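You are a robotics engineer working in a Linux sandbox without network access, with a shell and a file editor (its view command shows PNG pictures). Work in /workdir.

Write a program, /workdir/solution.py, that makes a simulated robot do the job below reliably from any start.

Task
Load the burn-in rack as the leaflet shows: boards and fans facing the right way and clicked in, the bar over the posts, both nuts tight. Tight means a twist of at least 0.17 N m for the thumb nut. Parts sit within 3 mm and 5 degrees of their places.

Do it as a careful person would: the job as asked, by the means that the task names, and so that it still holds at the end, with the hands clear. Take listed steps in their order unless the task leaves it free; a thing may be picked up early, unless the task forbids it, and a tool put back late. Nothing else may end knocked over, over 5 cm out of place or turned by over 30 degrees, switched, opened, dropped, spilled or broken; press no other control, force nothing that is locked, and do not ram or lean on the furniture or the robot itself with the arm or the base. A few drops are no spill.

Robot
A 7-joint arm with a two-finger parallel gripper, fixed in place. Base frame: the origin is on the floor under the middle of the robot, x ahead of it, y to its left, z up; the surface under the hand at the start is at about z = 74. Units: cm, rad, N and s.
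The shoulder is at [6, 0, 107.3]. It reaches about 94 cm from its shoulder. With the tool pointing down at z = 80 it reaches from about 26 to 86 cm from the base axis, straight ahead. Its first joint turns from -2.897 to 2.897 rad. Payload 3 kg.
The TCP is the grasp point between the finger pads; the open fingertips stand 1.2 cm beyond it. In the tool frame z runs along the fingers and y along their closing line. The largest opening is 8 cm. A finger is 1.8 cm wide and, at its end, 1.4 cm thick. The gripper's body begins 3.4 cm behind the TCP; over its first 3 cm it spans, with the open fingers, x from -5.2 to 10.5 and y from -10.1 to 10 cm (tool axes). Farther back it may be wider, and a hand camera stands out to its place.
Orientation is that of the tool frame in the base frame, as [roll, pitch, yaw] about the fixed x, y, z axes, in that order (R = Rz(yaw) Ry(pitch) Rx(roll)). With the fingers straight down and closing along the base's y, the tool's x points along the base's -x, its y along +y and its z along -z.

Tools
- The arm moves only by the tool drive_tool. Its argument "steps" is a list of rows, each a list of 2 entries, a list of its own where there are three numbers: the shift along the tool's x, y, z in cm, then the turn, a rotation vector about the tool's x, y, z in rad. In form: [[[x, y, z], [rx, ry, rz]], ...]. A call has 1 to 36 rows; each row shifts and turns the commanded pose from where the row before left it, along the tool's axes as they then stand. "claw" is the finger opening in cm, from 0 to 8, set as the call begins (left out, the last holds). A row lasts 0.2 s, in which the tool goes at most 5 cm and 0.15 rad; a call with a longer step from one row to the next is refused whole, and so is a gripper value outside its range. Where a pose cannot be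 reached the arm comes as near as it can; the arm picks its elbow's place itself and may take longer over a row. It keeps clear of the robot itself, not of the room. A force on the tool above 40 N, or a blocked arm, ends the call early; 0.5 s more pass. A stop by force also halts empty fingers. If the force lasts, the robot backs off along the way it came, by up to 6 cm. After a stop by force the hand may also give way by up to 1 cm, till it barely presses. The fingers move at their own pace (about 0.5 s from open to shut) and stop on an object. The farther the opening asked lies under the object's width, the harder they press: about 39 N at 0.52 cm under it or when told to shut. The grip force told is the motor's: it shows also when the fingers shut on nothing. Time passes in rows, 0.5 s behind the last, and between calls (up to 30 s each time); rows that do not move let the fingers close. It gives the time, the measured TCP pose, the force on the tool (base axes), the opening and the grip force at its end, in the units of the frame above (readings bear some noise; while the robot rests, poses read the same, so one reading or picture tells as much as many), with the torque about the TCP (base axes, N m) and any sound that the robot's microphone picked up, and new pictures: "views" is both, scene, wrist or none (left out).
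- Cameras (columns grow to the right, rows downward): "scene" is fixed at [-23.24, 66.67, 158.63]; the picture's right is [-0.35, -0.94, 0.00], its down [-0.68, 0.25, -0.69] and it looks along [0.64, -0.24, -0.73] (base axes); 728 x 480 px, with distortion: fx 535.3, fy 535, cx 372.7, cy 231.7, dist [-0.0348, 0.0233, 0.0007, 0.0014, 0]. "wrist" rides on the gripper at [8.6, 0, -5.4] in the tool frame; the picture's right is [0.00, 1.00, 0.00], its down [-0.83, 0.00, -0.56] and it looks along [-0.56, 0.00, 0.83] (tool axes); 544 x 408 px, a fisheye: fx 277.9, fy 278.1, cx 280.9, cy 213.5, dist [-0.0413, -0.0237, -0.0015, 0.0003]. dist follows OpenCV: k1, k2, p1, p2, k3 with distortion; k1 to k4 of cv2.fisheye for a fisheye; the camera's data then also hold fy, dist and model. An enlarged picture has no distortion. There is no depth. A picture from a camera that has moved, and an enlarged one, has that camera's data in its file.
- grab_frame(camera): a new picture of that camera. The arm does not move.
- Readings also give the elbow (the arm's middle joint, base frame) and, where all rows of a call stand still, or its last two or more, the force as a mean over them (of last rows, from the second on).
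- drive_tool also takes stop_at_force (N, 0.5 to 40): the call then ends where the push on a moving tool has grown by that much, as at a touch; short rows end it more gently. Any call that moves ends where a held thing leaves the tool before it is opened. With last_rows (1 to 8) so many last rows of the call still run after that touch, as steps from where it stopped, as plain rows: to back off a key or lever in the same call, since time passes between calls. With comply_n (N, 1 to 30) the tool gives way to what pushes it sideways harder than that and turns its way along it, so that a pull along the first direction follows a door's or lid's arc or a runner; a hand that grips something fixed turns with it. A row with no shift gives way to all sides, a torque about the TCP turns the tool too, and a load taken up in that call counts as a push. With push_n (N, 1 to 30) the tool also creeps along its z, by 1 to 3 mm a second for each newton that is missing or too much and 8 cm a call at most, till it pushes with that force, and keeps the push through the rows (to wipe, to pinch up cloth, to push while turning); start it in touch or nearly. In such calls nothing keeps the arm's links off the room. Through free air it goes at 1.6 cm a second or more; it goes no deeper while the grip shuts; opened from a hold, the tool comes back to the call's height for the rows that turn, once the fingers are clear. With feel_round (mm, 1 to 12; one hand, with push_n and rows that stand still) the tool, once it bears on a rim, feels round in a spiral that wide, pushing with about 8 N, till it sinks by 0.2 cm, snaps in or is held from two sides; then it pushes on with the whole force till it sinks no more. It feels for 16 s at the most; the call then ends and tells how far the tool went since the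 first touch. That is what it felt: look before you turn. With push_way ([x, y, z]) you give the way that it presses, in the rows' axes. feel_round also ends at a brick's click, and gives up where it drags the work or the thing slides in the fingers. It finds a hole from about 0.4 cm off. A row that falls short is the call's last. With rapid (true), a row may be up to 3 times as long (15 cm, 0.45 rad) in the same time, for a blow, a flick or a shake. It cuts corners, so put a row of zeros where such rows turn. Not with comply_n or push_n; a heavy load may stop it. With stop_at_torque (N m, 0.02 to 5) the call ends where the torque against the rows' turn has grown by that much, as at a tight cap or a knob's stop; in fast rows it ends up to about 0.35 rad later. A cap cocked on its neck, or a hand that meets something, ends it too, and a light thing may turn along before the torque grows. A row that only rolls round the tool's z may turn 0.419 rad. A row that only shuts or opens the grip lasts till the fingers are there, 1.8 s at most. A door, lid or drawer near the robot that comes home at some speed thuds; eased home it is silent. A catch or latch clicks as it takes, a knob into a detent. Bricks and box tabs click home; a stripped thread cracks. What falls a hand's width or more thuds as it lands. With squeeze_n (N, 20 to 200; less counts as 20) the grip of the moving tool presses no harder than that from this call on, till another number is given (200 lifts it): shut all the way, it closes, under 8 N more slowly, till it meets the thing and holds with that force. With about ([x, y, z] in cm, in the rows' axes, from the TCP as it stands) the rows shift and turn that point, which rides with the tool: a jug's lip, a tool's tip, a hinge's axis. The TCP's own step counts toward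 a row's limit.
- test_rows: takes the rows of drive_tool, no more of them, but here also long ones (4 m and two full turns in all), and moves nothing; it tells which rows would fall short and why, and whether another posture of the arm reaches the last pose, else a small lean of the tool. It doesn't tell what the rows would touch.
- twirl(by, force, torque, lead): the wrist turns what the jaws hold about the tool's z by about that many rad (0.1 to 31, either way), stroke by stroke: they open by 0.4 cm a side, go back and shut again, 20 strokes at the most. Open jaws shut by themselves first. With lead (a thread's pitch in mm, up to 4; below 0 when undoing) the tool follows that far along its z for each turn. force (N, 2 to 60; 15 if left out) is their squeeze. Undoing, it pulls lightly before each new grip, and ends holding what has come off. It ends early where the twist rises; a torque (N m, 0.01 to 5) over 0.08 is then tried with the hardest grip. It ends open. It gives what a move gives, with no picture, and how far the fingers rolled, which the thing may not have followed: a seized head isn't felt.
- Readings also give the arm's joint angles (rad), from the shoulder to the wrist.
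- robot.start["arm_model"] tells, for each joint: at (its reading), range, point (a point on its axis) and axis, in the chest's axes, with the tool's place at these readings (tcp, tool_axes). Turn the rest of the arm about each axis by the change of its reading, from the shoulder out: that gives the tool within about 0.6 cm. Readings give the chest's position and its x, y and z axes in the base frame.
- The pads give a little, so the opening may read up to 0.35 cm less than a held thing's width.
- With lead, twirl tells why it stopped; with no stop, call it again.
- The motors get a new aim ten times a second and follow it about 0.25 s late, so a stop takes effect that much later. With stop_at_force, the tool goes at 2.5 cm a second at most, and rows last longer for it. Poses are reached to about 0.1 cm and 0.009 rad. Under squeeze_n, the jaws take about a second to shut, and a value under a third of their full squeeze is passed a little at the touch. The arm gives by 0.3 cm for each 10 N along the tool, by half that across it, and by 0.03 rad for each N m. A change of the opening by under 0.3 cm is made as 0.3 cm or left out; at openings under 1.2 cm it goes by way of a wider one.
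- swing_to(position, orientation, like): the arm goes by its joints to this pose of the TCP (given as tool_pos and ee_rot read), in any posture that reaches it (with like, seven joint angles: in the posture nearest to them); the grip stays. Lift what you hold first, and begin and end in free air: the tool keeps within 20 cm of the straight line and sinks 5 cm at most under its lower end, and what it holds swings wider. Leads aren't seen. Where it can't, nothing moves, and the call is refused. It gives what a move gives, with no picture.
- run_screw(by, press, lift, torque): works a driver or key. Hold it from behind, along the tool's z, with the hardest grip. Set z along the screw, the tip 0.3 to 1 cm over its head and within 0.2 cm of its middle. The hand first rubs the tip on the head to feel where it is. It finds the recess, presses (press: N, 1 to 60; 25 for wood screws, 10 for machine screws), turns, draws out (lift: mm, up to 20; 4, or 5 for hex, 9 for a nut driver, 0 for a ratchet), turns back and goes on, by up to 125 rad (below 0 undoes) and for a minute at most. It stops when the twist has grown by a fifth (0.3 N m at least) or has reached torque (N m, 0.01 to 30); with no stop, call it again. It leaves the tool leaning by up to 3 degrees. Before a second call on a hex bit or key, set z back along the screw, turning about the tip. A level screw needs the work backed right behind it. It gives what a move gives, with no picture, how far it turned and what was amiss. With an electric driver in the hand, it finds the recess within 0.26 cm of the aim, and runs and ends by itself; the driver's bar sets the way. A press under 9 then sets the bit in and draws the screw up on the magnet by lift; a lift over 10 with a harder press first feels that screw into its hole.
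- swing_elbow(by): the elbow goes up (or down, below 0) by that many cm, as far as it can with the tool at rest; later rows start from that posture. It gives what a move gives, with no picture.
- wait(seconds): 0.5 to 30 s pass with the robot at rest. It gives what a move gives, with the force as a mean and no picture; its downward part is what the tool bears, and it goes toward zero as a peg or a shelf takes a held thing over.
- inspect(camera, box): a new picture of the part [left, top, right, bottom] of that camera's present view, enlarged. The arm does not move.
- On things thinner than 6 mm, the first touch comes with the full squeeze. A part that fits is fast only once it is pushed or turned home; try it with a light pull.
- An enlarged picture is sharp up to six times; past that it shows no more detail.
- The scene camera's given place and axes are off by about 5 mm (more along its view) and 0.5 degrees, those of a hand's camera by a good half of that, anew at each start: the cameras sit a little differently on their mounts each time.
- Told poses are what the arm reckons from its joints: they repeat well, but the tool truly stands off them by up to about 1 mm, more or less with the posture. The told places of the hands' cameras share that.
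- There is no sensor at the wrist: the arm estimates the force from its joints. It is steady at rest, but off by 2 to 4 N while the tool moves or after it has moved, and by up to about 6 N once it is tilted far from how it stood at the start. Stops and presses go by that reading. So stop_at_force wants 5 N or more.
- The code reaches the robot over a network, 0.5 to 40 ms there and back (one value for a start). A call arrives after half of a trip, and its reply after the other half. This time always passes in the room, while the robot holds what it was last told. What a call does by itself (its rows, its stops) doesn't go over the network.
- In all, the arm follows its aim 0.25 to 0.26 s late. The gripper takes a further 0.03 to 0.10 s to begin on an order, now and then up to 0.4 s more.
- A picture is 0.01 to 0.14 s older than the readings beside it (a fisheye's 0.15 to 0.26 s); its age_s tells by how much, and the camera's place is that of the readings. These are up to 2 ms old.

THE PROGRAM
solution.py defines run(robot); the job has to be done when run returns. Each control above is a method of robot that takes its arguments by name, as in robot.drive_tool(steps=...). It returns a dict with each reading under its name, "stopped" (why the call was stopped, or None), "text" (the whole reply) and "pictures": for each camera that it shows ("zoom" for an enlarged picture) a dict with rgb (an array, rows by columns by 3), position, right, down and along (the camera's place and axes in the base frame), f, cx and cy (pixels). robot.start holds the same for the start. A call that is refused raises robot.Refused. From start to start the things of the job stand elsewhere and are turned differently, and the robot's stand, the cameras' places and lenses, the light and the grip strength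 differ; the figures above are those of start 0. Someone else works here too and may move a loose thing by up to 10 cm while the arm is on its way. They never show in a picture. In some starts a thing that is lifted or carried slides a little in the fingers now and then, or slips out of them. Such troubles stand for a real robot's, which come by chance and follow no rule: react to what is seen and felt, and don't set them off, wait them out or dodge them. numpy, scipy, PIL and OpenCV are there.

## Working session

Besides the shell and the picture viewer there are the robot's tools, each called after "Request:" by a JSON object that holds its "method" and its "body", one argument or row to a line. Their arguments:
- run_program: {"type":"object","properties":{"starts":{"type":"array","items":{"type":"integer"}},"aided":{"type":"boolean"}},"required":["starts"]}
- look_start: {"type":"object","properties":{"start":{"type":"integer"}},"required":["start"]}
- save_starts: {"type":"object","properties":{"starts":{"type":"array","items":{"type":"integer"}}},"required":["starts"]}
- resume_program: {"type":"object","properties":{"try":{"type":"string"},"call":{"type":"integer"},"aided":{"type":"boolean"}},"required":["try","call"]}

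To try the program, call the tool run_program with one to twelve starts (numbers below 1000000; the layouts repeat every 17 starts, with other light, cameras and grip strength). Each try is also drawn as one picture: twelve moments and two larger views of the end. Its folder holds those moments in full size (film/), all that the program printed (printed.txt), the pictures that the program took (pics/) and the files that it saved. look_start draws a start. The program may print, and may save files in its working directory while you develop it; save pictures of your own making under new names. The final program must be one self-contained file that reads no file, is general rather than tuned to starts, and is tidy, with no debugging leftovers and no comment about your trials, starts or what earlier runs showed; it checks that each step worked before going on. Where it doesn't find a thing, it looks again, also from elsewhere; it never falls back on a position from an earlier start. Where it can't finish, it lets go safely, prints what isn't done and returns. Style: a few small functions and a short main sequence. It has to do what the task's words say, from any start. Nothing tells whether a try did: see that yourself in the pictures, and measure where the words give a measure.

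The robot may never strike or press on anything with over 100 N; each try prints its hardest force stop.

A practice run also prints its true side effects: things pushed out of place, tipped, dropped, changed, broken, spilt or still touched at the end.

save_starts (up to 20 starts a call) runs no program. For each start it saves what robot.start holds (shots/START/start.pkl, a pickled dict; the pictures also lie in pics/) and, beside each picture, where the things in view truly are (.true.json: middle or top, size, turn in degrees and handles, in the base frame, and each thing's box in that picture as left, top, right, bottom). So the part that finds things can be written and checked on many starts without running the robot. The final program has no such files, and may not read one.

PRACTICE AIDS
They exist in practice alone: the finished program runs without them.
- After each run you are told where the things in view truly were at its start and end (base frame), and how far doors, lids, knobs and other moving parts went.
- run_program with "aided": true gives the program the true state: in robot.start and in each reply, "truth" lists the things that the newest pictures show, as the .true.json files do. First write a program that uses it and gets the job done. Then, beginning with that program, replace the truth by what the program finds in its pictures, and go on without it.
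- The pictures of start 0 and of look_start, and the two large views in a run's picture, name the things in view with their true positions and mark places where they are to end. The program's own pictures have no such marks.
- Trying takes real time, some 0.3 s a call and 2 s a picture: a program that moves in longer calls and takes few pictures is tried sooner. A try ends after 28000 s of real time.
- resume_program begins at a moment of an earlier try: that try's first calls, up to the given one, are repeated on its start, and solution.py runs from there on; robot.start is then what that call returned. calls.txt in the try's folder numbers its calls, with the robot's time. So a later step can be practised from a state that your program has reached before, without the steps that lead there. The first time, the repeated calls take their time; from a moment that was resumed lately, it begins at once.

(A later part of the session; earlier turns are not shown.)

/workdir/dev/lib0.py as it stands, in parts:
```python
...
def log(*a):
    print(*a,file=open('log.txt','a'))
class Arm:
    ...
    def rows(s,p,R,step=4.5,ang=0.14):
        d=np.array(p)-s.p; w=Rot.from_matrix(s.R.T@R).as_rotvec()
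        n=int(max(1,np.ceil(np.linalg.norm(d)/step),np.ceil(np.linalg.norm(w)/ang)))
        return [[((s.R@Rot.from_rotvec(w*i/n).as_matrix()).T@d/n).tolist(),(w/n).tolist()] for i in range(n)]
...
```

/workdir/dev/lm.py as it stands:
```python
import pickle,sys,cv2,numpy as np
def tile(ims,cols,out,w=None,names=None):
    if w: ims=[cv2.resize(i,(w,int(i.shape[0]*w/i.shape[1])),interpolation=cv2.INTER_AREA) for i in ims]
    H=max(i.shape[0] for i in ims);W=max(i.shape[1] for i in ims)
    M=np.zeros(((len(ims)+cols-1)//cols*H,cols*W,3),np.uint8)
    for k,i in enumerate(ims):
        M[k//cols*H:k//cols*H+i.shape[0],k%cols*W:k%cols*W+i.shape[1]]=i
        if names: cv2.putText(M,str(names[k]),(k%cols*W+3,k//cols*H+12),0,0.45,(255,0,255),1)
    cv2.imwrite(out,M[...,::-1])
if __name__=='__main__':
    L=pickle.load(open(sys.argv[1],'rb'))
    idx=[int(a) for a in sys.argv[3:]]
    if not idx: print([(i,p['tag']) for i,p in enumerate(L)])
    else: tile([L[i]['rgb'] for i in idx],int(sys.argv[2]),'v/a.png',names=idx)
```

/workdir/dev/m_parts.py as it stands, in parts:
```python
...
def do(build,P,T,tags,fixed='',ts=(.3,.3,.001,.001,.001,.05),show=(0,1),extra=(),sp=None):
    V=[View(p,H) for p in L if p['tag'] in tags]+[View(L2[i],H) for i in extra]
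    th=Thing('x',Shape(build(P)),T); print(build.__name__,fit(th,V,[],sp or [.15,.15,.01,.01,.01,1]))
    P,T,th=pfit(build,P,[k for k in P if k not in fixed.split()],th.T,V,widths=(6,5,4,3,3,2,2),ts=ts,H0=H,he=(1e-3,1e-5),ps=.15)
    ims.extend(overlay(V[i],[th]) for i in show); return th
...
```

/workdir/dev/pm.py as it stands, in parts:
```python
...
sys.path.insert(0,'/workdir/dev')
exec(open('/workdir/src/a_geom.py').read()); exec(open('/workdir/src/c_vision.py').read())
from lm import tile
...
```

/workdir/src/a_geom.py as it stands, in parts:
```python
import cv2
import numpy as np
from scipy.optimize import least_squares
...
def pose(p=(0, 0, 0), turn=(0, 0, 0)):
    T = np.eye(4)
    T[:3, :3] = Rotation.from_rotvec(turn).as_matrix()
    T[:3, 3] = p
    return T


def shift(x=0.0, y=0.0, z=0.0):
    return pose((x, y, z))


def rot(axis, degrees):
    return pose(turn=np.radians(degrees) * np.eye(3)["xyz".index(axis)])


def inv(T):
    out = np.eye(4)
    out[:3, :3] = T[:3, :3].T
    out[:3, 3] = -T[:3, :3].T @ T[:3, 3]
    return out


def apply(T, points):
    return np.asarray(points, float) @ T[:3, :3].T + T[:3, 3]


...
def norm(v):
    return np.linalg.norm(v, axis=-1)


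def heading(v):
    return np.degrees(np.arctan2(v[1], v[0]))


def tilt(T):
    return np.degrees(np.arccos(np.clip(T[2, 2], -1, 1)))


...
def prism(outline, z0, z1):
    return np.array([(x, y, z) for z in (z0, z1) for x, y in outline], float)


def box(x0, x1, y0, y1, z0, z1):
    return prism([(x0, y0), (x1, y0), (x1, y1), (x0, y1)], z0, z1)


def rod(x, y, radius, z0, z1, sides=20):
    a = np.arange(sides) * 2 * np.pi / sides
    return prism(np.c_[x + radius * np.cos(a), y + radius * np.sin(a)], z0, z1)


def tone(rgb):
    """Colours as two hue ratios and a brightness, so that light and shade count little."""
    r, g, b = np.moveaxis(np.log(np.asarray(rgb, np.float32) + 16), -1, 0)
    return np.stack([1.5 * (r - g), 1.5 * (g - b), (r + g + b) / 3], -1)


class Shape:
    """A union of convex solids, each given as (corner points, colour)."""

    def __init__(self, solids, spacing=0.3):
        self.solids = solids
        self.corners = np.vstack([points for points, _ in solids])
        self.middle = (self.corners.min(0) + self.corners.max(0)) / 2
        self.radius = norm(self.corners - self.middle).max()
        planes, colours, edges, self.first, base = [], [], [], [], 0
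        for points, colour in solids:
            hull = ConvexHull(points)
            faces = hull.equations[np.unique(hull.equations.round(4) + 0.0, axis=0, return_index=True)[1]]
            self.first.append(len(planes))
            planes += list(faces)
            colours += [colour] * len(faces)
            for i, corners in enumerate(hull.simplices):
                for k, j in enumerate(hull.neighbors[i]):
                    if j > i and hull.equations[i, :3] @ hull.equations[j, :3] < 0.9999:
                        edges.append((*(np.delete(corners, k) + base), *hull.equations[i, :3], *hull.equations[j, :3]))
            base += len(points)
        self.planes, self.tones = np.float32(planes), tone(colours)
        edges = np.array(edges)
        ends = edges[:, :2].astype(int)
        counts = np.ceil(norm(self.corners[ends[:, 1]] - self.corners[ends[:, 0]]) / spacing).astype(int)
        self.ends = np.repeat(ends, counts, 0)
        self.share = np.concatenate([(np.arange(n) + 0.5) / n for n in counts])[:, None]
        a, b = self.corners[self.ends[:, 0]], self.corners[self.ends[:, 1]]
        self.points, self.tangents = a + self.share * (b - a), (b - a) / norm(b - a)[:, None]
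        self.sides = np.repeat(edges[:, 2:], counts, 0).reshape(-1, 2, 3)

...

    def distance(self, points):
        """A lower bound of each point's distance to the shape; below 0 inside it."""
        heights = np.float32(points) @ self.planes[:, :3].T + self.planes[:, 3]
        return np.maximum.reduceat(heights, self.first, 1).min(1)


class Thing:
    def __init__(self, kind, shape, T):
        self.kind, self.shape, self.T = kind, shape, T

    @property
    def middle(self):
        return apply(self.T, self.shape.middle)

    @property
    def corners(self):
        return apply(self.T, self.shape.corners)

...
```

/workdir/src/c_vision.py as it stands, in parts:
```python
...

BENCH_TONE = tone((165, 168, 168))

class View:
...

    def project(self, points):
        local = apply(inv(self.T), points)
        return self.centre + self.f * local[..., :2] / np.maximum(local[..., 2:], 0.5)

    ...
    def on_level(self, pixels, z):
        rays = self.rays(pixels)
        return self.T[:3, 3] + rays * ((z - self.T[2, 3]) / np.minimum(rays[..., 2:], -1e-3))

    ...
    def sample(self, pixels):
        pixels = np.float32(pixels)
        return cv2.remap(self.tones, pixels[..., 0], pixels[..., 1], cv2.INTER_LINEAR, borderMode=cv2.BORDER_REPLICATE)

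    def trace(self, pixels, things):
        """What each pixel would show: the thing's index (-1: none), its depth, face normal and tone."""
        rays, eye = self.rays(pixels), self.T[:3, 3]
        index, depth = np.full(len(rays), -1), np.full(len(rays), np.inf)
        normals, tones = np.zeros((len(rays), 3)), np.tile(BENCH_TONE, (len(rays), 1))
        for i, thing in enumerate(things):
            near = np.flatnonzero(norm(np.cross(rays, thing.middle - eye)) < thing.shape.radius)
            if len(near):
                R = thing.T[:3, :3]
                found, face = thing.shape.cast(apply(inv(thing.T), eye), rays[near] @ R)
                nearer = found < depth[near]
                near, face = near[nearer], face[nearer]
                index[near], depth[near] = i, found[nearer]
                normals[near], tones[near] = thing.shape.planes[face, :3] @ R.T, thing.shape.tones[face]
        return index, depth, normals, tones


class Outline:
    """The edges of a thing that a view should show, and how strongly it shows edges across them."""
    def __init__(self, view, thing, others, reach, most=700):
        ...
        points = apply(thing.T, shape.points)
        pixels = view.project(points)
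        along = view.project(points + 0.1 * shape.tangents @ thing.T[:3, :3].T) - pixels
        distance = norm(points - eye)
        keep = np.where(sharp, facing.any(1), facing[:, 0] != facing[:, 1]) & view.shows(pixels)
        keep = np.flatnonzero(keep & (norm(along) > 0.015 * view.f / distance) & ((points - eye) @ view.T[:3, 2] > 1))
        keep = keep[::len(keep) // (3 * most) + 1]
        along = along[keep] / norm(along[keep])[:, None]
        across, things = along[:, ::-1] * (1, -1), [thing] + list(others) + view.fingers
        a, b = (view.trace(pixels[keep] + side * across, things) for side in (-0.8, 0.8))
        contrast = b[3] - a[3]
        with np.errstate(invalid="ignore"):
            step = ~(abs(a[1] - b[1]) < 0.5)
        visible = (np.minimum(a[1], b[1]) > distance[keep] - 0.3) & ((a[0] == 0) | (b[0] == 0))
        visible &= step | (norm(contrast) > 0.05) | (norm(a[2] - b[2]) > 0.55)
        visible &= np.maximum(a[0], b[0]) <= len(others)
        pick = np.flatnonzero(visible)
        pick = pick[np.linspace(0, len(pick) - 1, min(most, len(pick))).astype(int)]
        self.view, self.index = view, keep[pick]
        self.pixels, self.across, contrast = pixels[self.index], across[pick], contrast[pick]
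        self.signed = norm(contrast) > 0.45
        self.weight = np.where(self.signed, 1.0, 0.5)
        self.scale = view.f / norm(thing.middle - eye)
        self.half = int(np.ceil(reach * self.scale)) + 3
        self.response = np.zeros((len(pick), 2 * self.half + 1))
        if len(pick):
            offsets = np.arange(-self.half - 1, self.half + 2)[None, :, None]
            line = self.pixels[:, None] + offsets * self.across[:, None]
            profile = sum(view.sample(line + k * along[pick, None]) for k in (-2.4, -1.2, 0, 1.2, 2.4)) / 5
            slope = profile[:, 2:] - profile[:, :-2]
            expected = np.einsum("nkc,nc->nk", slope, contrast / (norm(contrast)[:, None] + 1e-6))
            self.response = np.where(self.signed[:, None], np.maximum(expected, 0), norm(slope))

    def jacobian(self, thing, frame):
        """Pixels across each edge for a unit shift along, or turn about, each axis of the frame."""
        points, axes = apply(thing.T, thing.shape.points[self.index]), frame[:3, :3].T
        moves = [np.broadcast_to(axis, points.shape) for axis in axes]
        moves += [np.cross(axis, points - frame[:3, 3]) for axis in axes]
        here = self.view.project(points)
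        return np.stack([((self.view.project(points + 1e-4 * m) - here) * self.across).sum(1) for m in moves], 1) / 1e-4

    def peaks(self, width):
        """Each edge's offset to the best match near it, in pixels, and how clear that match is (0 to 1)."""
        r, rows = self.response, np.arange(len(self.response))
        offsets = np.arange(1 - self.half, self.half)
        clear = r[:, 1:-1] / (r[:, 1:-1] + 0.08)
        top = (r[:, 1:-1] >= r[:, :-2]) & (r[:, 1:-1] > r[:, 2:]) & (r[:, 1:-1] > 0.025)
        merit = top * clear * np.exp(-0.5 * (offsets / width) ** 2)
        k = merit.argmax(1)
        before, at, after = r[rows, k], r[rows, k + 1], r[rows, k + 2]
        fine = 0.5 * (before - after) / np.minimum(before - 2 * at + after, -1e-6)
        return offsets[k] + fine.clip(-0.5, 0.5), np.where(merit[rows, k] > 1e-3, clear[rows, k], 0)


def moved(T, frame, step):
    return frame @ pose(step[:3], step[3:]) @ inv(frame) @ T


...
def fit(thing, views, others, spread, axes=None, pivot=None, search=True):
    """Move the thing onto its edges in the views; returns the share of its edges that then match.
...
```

```bash
cd /workdir && cat > dev/t2.py <<'E'
exec(open('/workdir/dev/m_parts.py').read().split("if __name__")[0])
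import types
T0=tone
for name,fn in (('log',T0),('srgb',lambda c:(lambda r,g,b:np.stack([1.5*(r-g),1.5*(g-b),(r+g+b)/3],-1))(*np.moveaxis(np.asarray(c,'f4')/110,-1,0))),
   ('lin',lambda c:(lambda r,g,b:np.stack([1.5*(r-g),1.5*(g-b),(r+g+b)/3],-1))(*np.moveaxis((np.asarray(c,'f4')/255)**2.2*3,-1,0)))):
    tone=fn; BENCH_TONE=tone((165,168,168)); print('==',name)
    do(guide,dict(l=9.5,w=.6,h=4.2,d=.15,s=.12,f=.6,t=.42),shift(51.2,10.3,74)@rot('z',-30),('guide','guidez'),'d s f t',show=())
    do(sleeve,dict(r=.7,h=6.9,ri=.35),shift(54.7,20.3,74.8),('sleeve','holder'),show=())
    do(fan,dict(a=3,b=1.25,z0=.75,h=6.75,fa=2.2,fb=1,t0=-1,t1=.85,tw=1.35,r=1.1,rz=3.75),shift(62,23,74.8)@rot('z',-49),('fan','holder'),'fa fb z0',show=())
    do(bar,dict(l=13.8,w=.8,t=.8,hx=12.5,hr=.4,px=2.9,pr=.3,z0=4.1,z1=5.6,a=4,b=.6,c=.3),shift(36.1,31.7,74)@rot('z',-53),('bar','barz'),'px pr',show=())
E
python3 dev/t2.py | grep '^==\|^inl'; python3 - <<'E'
import pickle,numpy as np
L=pickle.load(open('/workdir/runs/008_start2/log.pkl','rb'))
p=[p for p in L if p['tag']=='guidez'][1]['rgb']
c=p[:,100:110].mean(1); g=np.abs(np.diff(c[:,1])); k=g.argmax(); print(c[k-6:k+8].round().T)
E
```

```text
== log
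inliers 0.92 l=9.472(15) w=0.583(2) h=4.166(11)
inliers 0.97 r=0.708(5) h=6.858(24) ri=0.344(4)
inliers 0.74 a=2.975(6) b=1.221(3) h=6.742(23) t0=-1.024(13) t1=0.826(7) tw=1.339(10) r=1.008(7) rz=3.885(27)
inliers 0.89 l=13.698(19) w=0.775(4) t=0.880(21) hx=12.446(14) hr=0.381(4) z0=4.114(23) z1=5.672(20) a=3.970(8) b=0.585(4) c=0.281(6)
== srgb
inliers 0.93 l=9.485(14) w=0.582(2) h=4.182(11)
inliers 0.97 r=0.706(5) h=6.855(24) ri=0.349(3)
inliers 0.74 a=2.978(6) b=1.225(4) h=6.747(25) t0=-1.007(12) t1=0.817(7) tw=1.318(10) r=0.998(7) rz=3.882(30)
inliers 0.9 l=13.691(18) w=0.771(4) t=0.888(20) hx=12.440(13) hr=0.388(4) z0=4.108(22) z1=5.686(19) a=3.974(8) b=0.589(3) c=0.287(6)
== lin
inliers 0.92 l=9.502(13) w=0.583(2) h=4.206(11)
inliers 0.91 r=0.704(4) h=6.847(21) ri=0.356(3)
inliers 0.7 a=2.982(7) b=1.229(4) h=6.759(30) t0=-0.993(12) t1=0.809(7) tw=1.302(10) r=0.985(7) rz=3.889(35)
inliers 0.85 l=13.749(15) w=0.774(3) t=0.760(17) hx=12.498(12) hr=0.399(4) z0=3.983(20) z1=5.595(17) a=3.999(8) b=0.595(3) c=0.295(6)
[[199. 200. 200. 200. 202. 193. 171. 140. 123. 124. 122. 118. 115. 111.]
 [123. 125. 125. 125. 127. 118.  95.  62.  45.  48.  48.  46.  43.  42.]
 [127. 128. 128. 128. 130. 121.  98.  63.  45.  48.  48.  46.  44.  41.]]
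```

```bash
cd /workdir && cp src/a_geom.py dev/a_old.py && cp src/c_vision.py dev/c_old.py && sed -i "s#/workdir/src/a_geom.py#/workdir/dev/a_old.py#; s#/workdir/src/c_vision.py#/workdir/dev/c_old.py#" dev/pm.py && python3 - <<'E'
s=open('src/a_geom.py').read()
a=s.index("def tone(rgb)"); b=s.index("class Shape")
s=s[:a]+'''def bevelled(x, y, z0, z1, bevel):
    return np.vstack([box(-x, x, bevel - y, y - bevel, z0 + bevel, z1 - bevel),
                      box(bevel - x, x - bevel, -y, y, z0 + bevel, z1 - bevel),
                      box(bevel - x, x - bevel, bevel - y, y - bevel, z0, z1)])


'''+s[b:]
s=s.replace("(corner points, colour)","(corner points, material)").replace("planes, colours, edges","planes, materials, edges").replace("for points, colour in solids","for points, material in solids").replace("colours += [colour] * len(faces)","materials += [material] * len(faces)").replace("self.planes, self.tones = np.float32(planes), tone(colours)","self.planes, self.materials = np.float32(planes), np.array(materials)")
s=s.replace("import cv2\n","from functools import lru_cache\nfrom itertools import product\n\nimport cv2\n")
s+='''
    def distance(self, points):
        return self.shape.distance(apply(inv(self.T), points))

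    def gap(self, other):
        """About how far two things are apart (at most 3); below 0 where they overlap."""
        least = 3.0
        for a, b in ((self, other), (other, self)):
            if norm(a.middle - b.middle) < a.shape.radius + b.shape.radius + least:
                points = apply(inv(b.T) @ a.T, a.shape.points)
                points = points[((points > b.shape.low - 1.5) & (points < b.shape.high + 1.5)).all(1)]
                if len(points):
                    least = min(least, b.shape.distance(points).min())
        return least
'''
s=s.replace("        self.middle = (self.corners.min(0) + self.corners.max(0)) / 2\n","        self.low, self.high = self.corners.min(0), self.corners.max(0)\n        self.middle = (self.low + self.high) / 2\n")
open('src/a_geom.py','w').write(s)
E
cat > src/b_shapes.py <<'E'


# ------------------------------------------------------------------ the parts

BENCH, WHITE, GREY, STEEL, BLACK, SLATE, BLUE, RED, GREEN, LIME, BRASS, YELLOW, BORE = range(13)
COLOURS = np.array([(168, 168, 168), (212, 212, 210), (188, 188, 186), (125, 135, 155), (46, 46, 49), (72, 73, 86),
                    (58, 98, 165), (165, 50, 48), (72, 96, 52), (155, 165, 105), (165, 142, 72), (212, 200, 66),
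                    (75, 72, 68)])

PLATE, POST_TOP, SLOT_FLOOR = 1.36, 10.27, 2.2
POSTS = [(-12.5, 2.1), (12.5, 2.1)]
FAN_POCKETS = [(-4.2, 6.8), (4.2, 6.8)]
SLOTS = [3.0 * (i - 2.5) for i in range(6)]


def keyed(a, b, cut):
    return np.array([(-a, -b), (a, -b), (a, b - cut), (a - cut, b), (-a, b)])


def rack_solids():
    """x runs along the rack, y toward the fans; the origin is on the bench, amid the board slots."""
    solids = [(box(-14.8, 14.8, -4.8, 8.6, 0, 1.2), GREY), (box(-14.6, 14.6, -4.6, 8.4, 1.2, PLATE), BLUE)]
    for y in (-3.25, 3.25):
        for rim in ((-9.74, 9.74, y - 0.84, y - 0.7), (-9.74, 9.74, y + 0.7, y + 0.84),
                    (-9.74, -9.6, y - 0.84, y + 0.84), (9.6, 9.74, y - 0.84, y + 0.84)):
            solids.append((box(*rim, 2.06, 2.07), WHITE))
    for x, y in POSTS:
        solids += [(rod(x, y, 0.295, PLATE, POST_TOP - 0.12, 16), STEEL),
                   (rod(x, y, 0.2, POST_TOP - 0.01, POST_TOP, 12), WHITE)]
    for at in FAN_POCKETS:
        outer, inner = keyed(2.48, 1.28, 0.66) + at, keyed(2.23, 1.03, 0.51) + at
        solids += [(prism([outer[i - 1], outer[i], inner[i], inner[i - 1]], PLATE, 2.06), WHITE) for i in range(5)]
    for x in SLOTS:
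        jaw = ((0.39, PLATE), (0.39, 2.46), (0.09, SLOT_FLOOR), (0.09, PLATE))
        solids += [(np.array([(x + s * a, y, z) for y in (-2.2, 2.2) for a, z in jaw]), BLACK) for s in (-1, 1)]
        solids.append((box(x - 0.09, x + 0.09, -2, 2, PLATE, SLOT_FLOOR), BRASS))
    return solids


def guide_solids():
    """The grooves face +y."""
    solids = [(box(-9.5, 9.5, -0.59, 0.15, 0, 4.2), RED)]
    for i in range(7):
        tooth = [(x, y, z) for y in (0.15, 0.59) for z, half in ((0, 0.11), (3.55, 0.11), (4.2, 0.41))
                 for x in (SLOTS[i - 1] + half if i else -9.5, SLOTS[i] - half if i < 6 else 9.5)]
        solids.append((np.array(tooth), RED))
    return solids


def board_solids():
    """The components face +x; the tab with the connector is on the -y side."""
    return [(box(-0.08, 0.08, -2.9, 2.9, 0, 5.99), GREEN), (box(-0.08, 0.08, -2.9, 1, 5.99, 9.19), GREEN),
            (box(-0.08, 0.08, 1, 2.9, 5.99, 6), LIME), (box(-0.08, 0.08, -2.9, 1, 9.19, 9.2), LIME),
            (box(0.08, 1.28, -2.7, 0.8, 7.2, 8.9), BLACK)]


def fan_solids():
    """The arrow points to -y, where the hub's label is."""
    return [(box(-2.99, 2.99, -1.24, 1.24, 0.75, 6.75), BLACK), (prism(keyed(2.2, 1, 0.5), 0, 0.75), BLACK),
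            (prism([(0, -1), (1.3, 0.8), (-1.3, 0.8)], 6.75, 6.76), YELLOW),
            (rod(0, 3.75, 1, -1.25, -1.24)[:, [0, 2, 1]], GREY)]


def bar_solids():
    solids = [(box(-13.75, 13.75, -0.78, 0.78, 0, 0.8), GREY), (bevelled(4, 0.6, 4, 5.6, 0.3), BLACK)]
    for x, _ in POSTS:
        solids += [(rod(x, 0, 0.4, -0.003, 0.803, 16), BORE), (rod(np.sign(x) * 2.9, 0, 0.3, 0.8, 4, 16), GREY)]
    return solids


def leaflet_solids():
    return [(np.array([(x, y + d, z) for x in (-21, 21) for y, z in ((-9.65, 0), (8.8, 26.5)) for d in (0, 0.4)]), WHITE)]


MAGAZINE_SLOTS = [7.83 - 3.3 * i for i in range(6)]
SHAPES = {
    "rack": Shape(rack_solids()),
    "leaflet": Shape(leaflet_solids(), 0.8),
    "holder": Shape([(bevelled(10, 6.5, 0, 0.8, 0.2), SLATE)]),
    "magazine": Shape([(bevelled(10.5, 4.5, 0, 0.8, 0.2), SLATE)]
                      + [(box(x - 0.35, x + 0.35, -3.2, 3.2, 0.8, 1.4), BLACK) for x in MAGAZINE_SLOTS]),
    "guide": Shape(guide_solids(), 0.2),
    "board": Shape(board_solids(), 0.15),
    "fan": Shape(fan_solids(), 0.15),
    "sleeve": Shape([(rod(0, 0, 0.7, 0, 6.9, 32), WHITE), (rod(0, 0, 0.35, -0.003, 6.903), BORE)], 0.15),
    "bar": Shape(bar_solids(), 0.2),
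    "nut": Shape([(rod(0, 0, 1.21, 0.5, 1.5, 32), BRASS), (rod(0, 0, 0.7, 0, 0.5), BRASS),
                  (rod(0, 0, 0.325, -0.003, 1.503), BORE)], 0.12),
}


@lru_cache(None)
def hand_shape(opening):
    """The gripper in the tool frame: fingers, body, camera, the box behind it and the last link."""
    solids = []
    for side in (-1, 1):
        shank = np.vstack([box(-0.95, 0.95, 0.6, 1.6, -0.6, -0.5), box(-1.05, 1.05, 1.3, 2.65, -3.4, -2.2)])
        solids += [((points + (0, opening / 2, 0)) * (1, side, 1), BLACK)
                   for points in (box(-0.9, 0.9, 0, 1.4, -0.75, 1.2), shank)]
    solids += [(np.vstack([box(-2.1, 2.1, -10.1, 10.1, -3.5, -3.4), box(-3.2, 3.2, -10.5, 10.5, -12, -10)]), WHITE),
               (box(7.3, 11.4, -1.4, 1.4, -8.6, -4.4), BLACK), (box(3, 8, -0.7, 0.7, -11, -6.5), BLACK),
               (box(-5.3, -3, -1.6, 1.6, -10.6, -5.2), BLACK), (rod(0, 0, 9, -20, -12, 10), WHITE)]
    return Shape(solids, 0.5)


@lru_cache(None)
def blind_shape(opening):
    """What the gripper hides from its own camera."""
    return Shape([solid for i, solid in enumerate(hand_shape(opening).solids) if i < 5], 5)
E
python3 - <<'E'
s=open('/workdir/src/c_vision.py').read()
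a=s.index("BENCH_TONE = tone"); b=s.index("    def project")
s=s[:a]+'''def tone(rgb):
    """Colours as two hue ratios and a brightness, so that light and shade count little."""
    r, g, b = np.moveaxis(np.log(np.asarray(rgb, np.float32) + 16), -1, 0)
    return np.stack([1.5 * (r - g), 1.5 * (g - b), (r + g + b) / 3], -1)


TONES = tone(COLOURS)
SHADES = [(1, 0, 0), (0.75, 0, 0.2), (1.2, 0, 0.3), (0.5, 0, 1.0), (1, 0.2, 0.4), (0.95, 0.4, 1.0)]
PALETTE = np.stack([tone((k * COLOURS * (1 - glare) + 235 * glare).clip(0, 255)) for k, glare, _ in SHADES], 1)


class View:
    """An undistorted picture, the pose of its camera, and the hand as far as it stands in the way."""

    def __init__(self, rgb, f, centre, T, blind=()):
        self.rgb, self.f, self.centre, self.T, self.blind = rgb, f, np.array(centre, float), T, list(blind)
        self.size = np.array(rgb.shape[1::-1])

    @cached_property
    def light(self):
        return cv2.GaussianBlur((np.float32(self.rgb) / 255) ** 2.2, (0, 0), 0.8)

    def crop(self, point, radius, count):
        """A view of count by count pixels of what lies within the radius of the point."""
        half = self.f * radius / ((point - self.T[:3, 3]) @ self.T[:3, 2])
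        k, corner = count / (2 * half), self.project(point) - half
        soft = cv2.GaussianBlur(self.rgb, (0, 0), max(0.4 / k, 0.3))
        rgb = cv2.warpAffine(soft, np.c_[k * np.eye(2), -k * corner], (count, count), borderValue=(-1, -1, -1))
        return View(rgb, k * self.f, k * (self.centre - corner), self.T, self.blind)

    @property
    def grid(self):
        return np.mgrid[:self.size[1], :self.size[0]][::-1].reshape(2, -1).T

'''+s[b:]
s=s.replace("cv2.remap(self.tones,","cv2.remap(self.light,")
s=s.replace("its depth, face normal and tone","its depth, face normal and material")
s=s.replace("normals, tones = np.zeros((len(rays), 3)), np.tile(BENCH_TONE, (len(rays), 1))","normals, materials = np.zeros((len(rays), 3)), np.full(len(rays), BENCH)")
s=s.replace("normals[near], tones[near] = thing.shape.planes[face, :3] @ R.T, thing.shape.tones[face]","normals[near], materials[near] = thing.shape.planes[face, :3] @ R.T, thing.shape.materials[face]")
s=s.replace("return index, depth, normals, tones","return index, depth, normals, materials")
s=s.replace("view.fingers","view.blind").replace("contrast = b[3] - a[3]","contrast = TONES[b[3]] - TONES[a[3]]")
a=s.index("        self.half = int("); b=s.index("    def jacobian")
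s=s[:a]+'''        self.half = int(np.ceil(reach * self.scale)) + 5
        if len(pick):
            offsets = np.arange(-self.half - 1, self.half + 2)[None, :, None]
            line = self.pixels[:, None] + offsets * self.across[:, None]
            light = sum(view.sample(line + k * along[pick, None]) for k in (-2.4, -1.2, 0, 1.2, 2.4)) / 5
            tones = tone(255 * light ** (1 / 2.2))
            self.slope, change = light[:, 2:] - light[:, :-2], tones[:, 2:] - tones[:, :-2]
            expected = np.einsum("nkc,nc->nk", change, contrast / (norm(contrast)[:, None] + 1e-6))
            self.response = np.where(self.signed[:, None], np.maximum(expected, 0), norm(change))

'''+s[b:]
a=s.index("        r, rows = self.response"); b=s.index("def moved")
s=s[:a]+'''        r, rows = self.response[:, 3:-3], np.arange(len(self.response))
        top = (r >= self.response[:, 2:-4]) & (r > self.response[:, 4:-2]) & (r > 0.025)
        clear = top * r / (r + 0.08)
        k = (clear * np.exp(-0.5 * (np.arange(3 - self.half, self.half - 2) / width) ** 2)).argmax(1)
        near = np.einsum("nkc,nc->nk", self.slope[rows[:, None], k[:, None] + np.arange(7)], self.slope[rows, k + 3])
        j = near[:, 1:6].argmax(1)
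        before, at, after = near[rows, j], near[rows, j + 1], near[rows, j + 2]
        fine = 0.5 * (before - after) / np.minimum(before - 2 * at + after, -1e-12)
        return k + j + 1 - self.half + fine.clip(-0.5, 0.5), clear[rows, k]


'''+s[b:]
s+='''

# ------------------------------------------------------------------ finding things by their colours

class Evidence:
    """For a patch of a view: how much better each material explains each pixel than what is known there."""

    def __init__(self, view, point, radius, count, known):
        self.view = view = view.crop(point, radius, count)
        tones = tone(view.rgb).reshape(-1, 1, 1, 3)
        misfit = (((tones - PALETTE) / (0.15, 0.15, 0.17)) ** 2).sum(-1) / 2 + [cost for _, _, cost in SHADES]
        misfit = np.minimum(misfit.min(-1), 4.0)
        self.index, self.depth, _, material = view.trace(view.grid, list(known) + view.blind)
        self.seen = (self.index < len(known)) & view.rgb.reshape(-1, 3).any(1)
        expected = misfit[np.arange(len(misfit)), material]
        self.gain = np.float32(((expected[:, None] - misfit) / 2).clip(-1, 1) - 0.1) * self.seen[:, None]

    def of(self, thing):
        """The summed gain of the pixels that the thing would cover, and their number."""
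        index, depth, _, material = self.view.trace(self.view.grid, [thing])
        covered = np.flatnonzero((index == 0) & self.seen & (depth < self.depth + 0.3))
        return self.gain[covered, material[covered]].sum(), len(covered)

    def best_place(self, thing):
        """The level shift of the thing that gains most, as (gain in square cm, shifted thing)."""
        view, count = self.view, self.view.size[0]
        pixels = view.project(thing.corners)
        low, high = np.floor(pixels.min(0)).astype(int), np.ceil(pixels.max(0)).astype(int)
        patch = np.mgrid[low[1]:high[1] + 1, low[0]:high[0] + 1][::-1]
        index, _, _, material = view.trace(patch.reshape(2, -1).T, [thing])
        anchor = (low + high) // 2
        total = np.zeros((count, count), np.float32)
        for m in np.unique(material[index == 0]):
            mask = np.float32((material == m) & (index == 0)).reshape(patch.shape[1:])
            total += cv2.filter2D(self.gain[:, m].reshape(count, count), -1, mask, anchor=(anchor - low).tolist(),
                                  borderType=cv2.BORDER_CONSTANT)
        _, gain, _, best = cv2.minMaxLoc(total)
        middle = thing.middle
        step = view.on_level(view.project(middle) + best - anchor, middle[2]) - middle
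        return gain * (norm(middle - view.T[:3, 3]) / view.f) ** 2, thing.at(pose(step) @ thing.T)


def likeness(thing, views, known):
    """How well the thing's colours show where it should stand: 1 at best, below 0 if it isn't there."""
    ahead = [v for v in views if (thing.middle - v.T[:3, 3]) @ v.T[:3, 2] > 3]
    sums = [Evidence(v, thing.middle, 1.2 * thing.shape.radius, 64, known).of(thing) for v in ahead]
    gain, count = np.sum(sums + [(0, 5)], 0)
    return gain / count
'''
open('/workdir/src/c_vision.py','w').write(s)
s=open('/workdir/src/a_geom.py').read().replace("import lru_cache","import cached_property, lru_cache")
open('/workdir/src/a_geom.py','w').write(s)
E
cat > dev/base.py <<'E'
import pickle,sys,time,json,glob
sys.path.insert(0,'/workdir/dev')
for f in sorted(glob.glob('/workdir/src/[a-y]_*.py')): exec(compile(open(f).read(),f,'exec'))
from lm import tile
np.set_printoptions(precision=2,suppress=True,linewidth=170)
def told(p):
    T=np.eye(4); T[:3,:3]=Rotation.from_matrix(np.c_[p['right'],p['down'],p['along']]).as_matrix(); T[:3,3]=p['position']; return T
def mkview(p,H=np.eye(4)):
    rgb=p['rgb']
    if p.get('model')=='radial':
        K=np.array([[p['f'],0,p['cx']],[0,p['fy'],p['cy']],[0,0,1]]); rgb=cv2.undistort(rgb,K,p['dist'])
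    return View(rgb,p['f'],(p['cx'],p['cy']),told(p)@H)
def overlay(v,things,others=(),z=1):
    im=cv2.resize(v.rgb,None,fx=z,fy=z,interpolation=cv2.INTER_CUBIC)
    for t in things:
        o=Outline(v,t,[x for x in list(things)+list(others) if x is not t],0.2,most=1500)
        if not len(o.index): continue
        off,cl=o.peaks(1.5)
        for p,a,c in zip(o.pixels,off,cl):
            cv2.circle(im,tuple(np.rint((p+.5)*z-.5).astype(int).tolist()),0 if o.scale*z<12 else 1,(0,255,0) if abs(a)<1.3 and c>.3 else (255,0,255),-1)
    return im
def ps(T): return f'{T[:3,3]} yaw {heading(T[:3,0]):.1f} tilt {tilt(T):.1f}'
E
cat > dev/t3.py <<'E'
exec(open('/workdir/dev/base.py').read())
def balance(v):
    t=v.rgb.reshape(-1,3)[::7].astype(float); tt=tone(t)
    ok=(abs(tt[:,0])<.25)&(abs(tt[:,1])<.25)&(tt[:,2]>4.6)
    g=COLOURS[BENCH]/np.median(t[ok],0); v.rgb=np.uint8((v.rgb*g).clip(1,255)); return g
R={}
for s in range(17):
    d=pickle.load(open(f'shots/{s}/start.pkl','rb')); v=mkview(d['pictures']['scene']); g=balance(v)
    t0=time.time()
    # ortho
    xs,ys=np.mgrid[0:100:.5,-70:90:.5]; px=v.project(np.dstack([xs,ys,xs*0+75.4]))
    t=tone(cv2.remap(v.rgb,*np.float32(px).transpose(2,0,1),cv2.INTER_LINEAR))
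    blue=np.float32((t[...,1]<-.25)&(t[...,0]<-.15))
    best=[]
    for yaw in range(0,180,5):
        q=np.dstack(np.mgrid[-20:20.1:.5,-20:20.1:.5])@rot('z',yaw)[:2,:2]
        e=np.maximum(abs(q[...,0])-14.6,abs(q[...,1])-6.5)
        k=np.float32((e<0)/(e<0).sum()-((e>1)&(e<4))/((e>1)&(e<4)).sum())
        _,m,_,(j,i)=cv2.minMaxLoc(cv2.filter2D(blue,-1,k,borderType=cv2.BORDER_REPLICATE)); best.append((m,xs[i,j],ys[i,j],yaw))
    m,x,y,yaw=max(best); out=[]
    for f in (0,180):
        th=Thing('rack',SHAPES['rack'],shift(x,y,74)@rot('z',yaw+f)@shift(y=-1.9)); out.append((fit(th,[v],[],[.8,.8,.05,.1,.1,3]),th))
    sh,th=max(out,key=lambda o:o[0]); R[s]=th.T
    print(s,g,round(m,2),[round(o[0],2) for o in out],ps(th.T),round(time.time()-t0,1))
pickle.dump(R,open('dev/racks.pkl','wb'))
from collections import defaultdict
D=defaultdict(list)
for s in range(17):
    for t in json.load(open(f'shots/{s}/pics/000_scene.true.json'))['things']:
        D[t['name']].append([*apply(inv(R[s]),t['centre'])[:2],(t['yaw']-heading(R[s][:3,0])+180)%360-180])
for k,v in D.items(): print(k,len(v),np.min(v,0),np.max(v,0))
E
python3 dev/t3.py
```

```text
0 [0.9  0.92 0.98] 0.71 [np.float64(0.52), np.float64(0.81)] [45.4  51.11 74.  ] yaw -44.8 tilt 0.0 0.6
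1 [1.04 1.   1.02] 0.71 [np.float64(0.54), np.float64(0.76)] [40.08 46.56 74.  ] yaw -44.8 tilt 0.0 0.5
2 [0.92 0.87 0.84] 0.71 [np.float64(0.44), np.float64(0.8)] [42.26 39.68 74.01] yaw -44.9 tilt 0.0 0.5
3 [0.86 0.89 0.94] 0.6 [np.float64(0.23), np.float64(0.28)] [84.28 66.84 74.  ] yaw -45.2 tilt 0.0 0.5
4 [0.94 0.95 0.98] 0.62 [np.float64(0.5), np.float64(0.81)] [45.06 37.31 74.01] yaw -44.5 tilt 0.0 0.5
5 [0.98 0.98 1.05] 0.68 [np.float64(0.48), np.float64(0.76)] [47.55 46.61 74.  ] yaw -44.9 tilt 0.0 0.5
6 [1.01 1.01 1.09] 0.64 [np.float64(0.42), np.float64(0.79)] [36.27 36.25 74.01] yaw -45.3 tilt 0.0 0.5
7 [0.98 0.94 0.93] 0.68 [np.float64(0.52), np.float64(0.79)] [43.74 42.57 74.  ] yaw -44.6 tilt 0.0 0.3
8 [1.08 1.01 0.98] 0.69 [np.float64(0.53), np.float64(0.73)] [63.95 -8.65 74.01] yaw -90.5 tilt 0.0 0.4
9 [0.94 0.92 0.96] 0.68 [np.float64(0.57), np.float64(0.78)] [40.48 41.03 74.  ] yaw -44.9 tilt 0.0 0.4
10 [1.04 1.01 1.02] 0.74 [np.float64(0.49), np.float64(0.77)] [43.57 29.25 73.99] yaw -44.5 tilt 0.0 0.4
11 [0.97 0.98 1.04] 0.7 [np.float64(0.58), np.float64(0.78)] [48.33 34.07 73.99] yaw -45.2 tilt 0.0 0.4
12 [0.98 0.93 0.97] 0.67 [np.float64(0.49), np.float64(0.78)] [66.25  4.3  74.  ] yaw -90.1 tilt 0.0 0.3
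13 [0.97 0.94 1.01] 0.67 [np.float64(0.54), np.float64(0.82)] [53.81 41.09 74.01] yaw -44.7 tilt 0.0 0.4
14 [0.9  0.88 0.9 ] 0.75 [np.float64(0.5), np.float64(0.81)] [50.98 43.95 73.99] yaw -44.8 tilt 0.0 0.3
15 [1.12 1.08 1.14] 0.68 [np.float64(0.55), np.float64(0.81)] [47.76 46.56 74.  ] yaw -44.7 tilt 0.0 0.4
16 [0.85 0.88 0.91] 0.77 [np.float64(0.5), np.float64(0.76)] [44.39 50.55 74.  ] yaw -45.1 tilt 0.0 0.5
card guide 34 [  -0.41  -65.27 -177.17] [ 45.26  13.87 175.82]
spacer sleeve 34 [  7.01 -56.36 -10.27] [41.52  6.51 20.91]
hold-down bar 17 [-12.61 -64.82 -12.29] [  9.86  -8.03 177.51]
burn-in board 102 [ -47.23  -65.89 -124.49] [-19.69  13.3  -56.81]
cooling fan 34 [  7.86 -48.95 -89.27] [ 38.04  15.2  171.88]
thumb nut 34 [  11.25  -53.15 -165.06] [ 46.02  15.78 179.82]
fittings holder 7 [26.39 -2.04 -7.9 ] [31.53  8.96 11.47]
leaflet 1 [-24.61 -28.23  17.19] [-24.61 -28.23  17.19]
board holder 3 [-29.28   0.34  -6.27] [-22.47   5.52  17.58]
```

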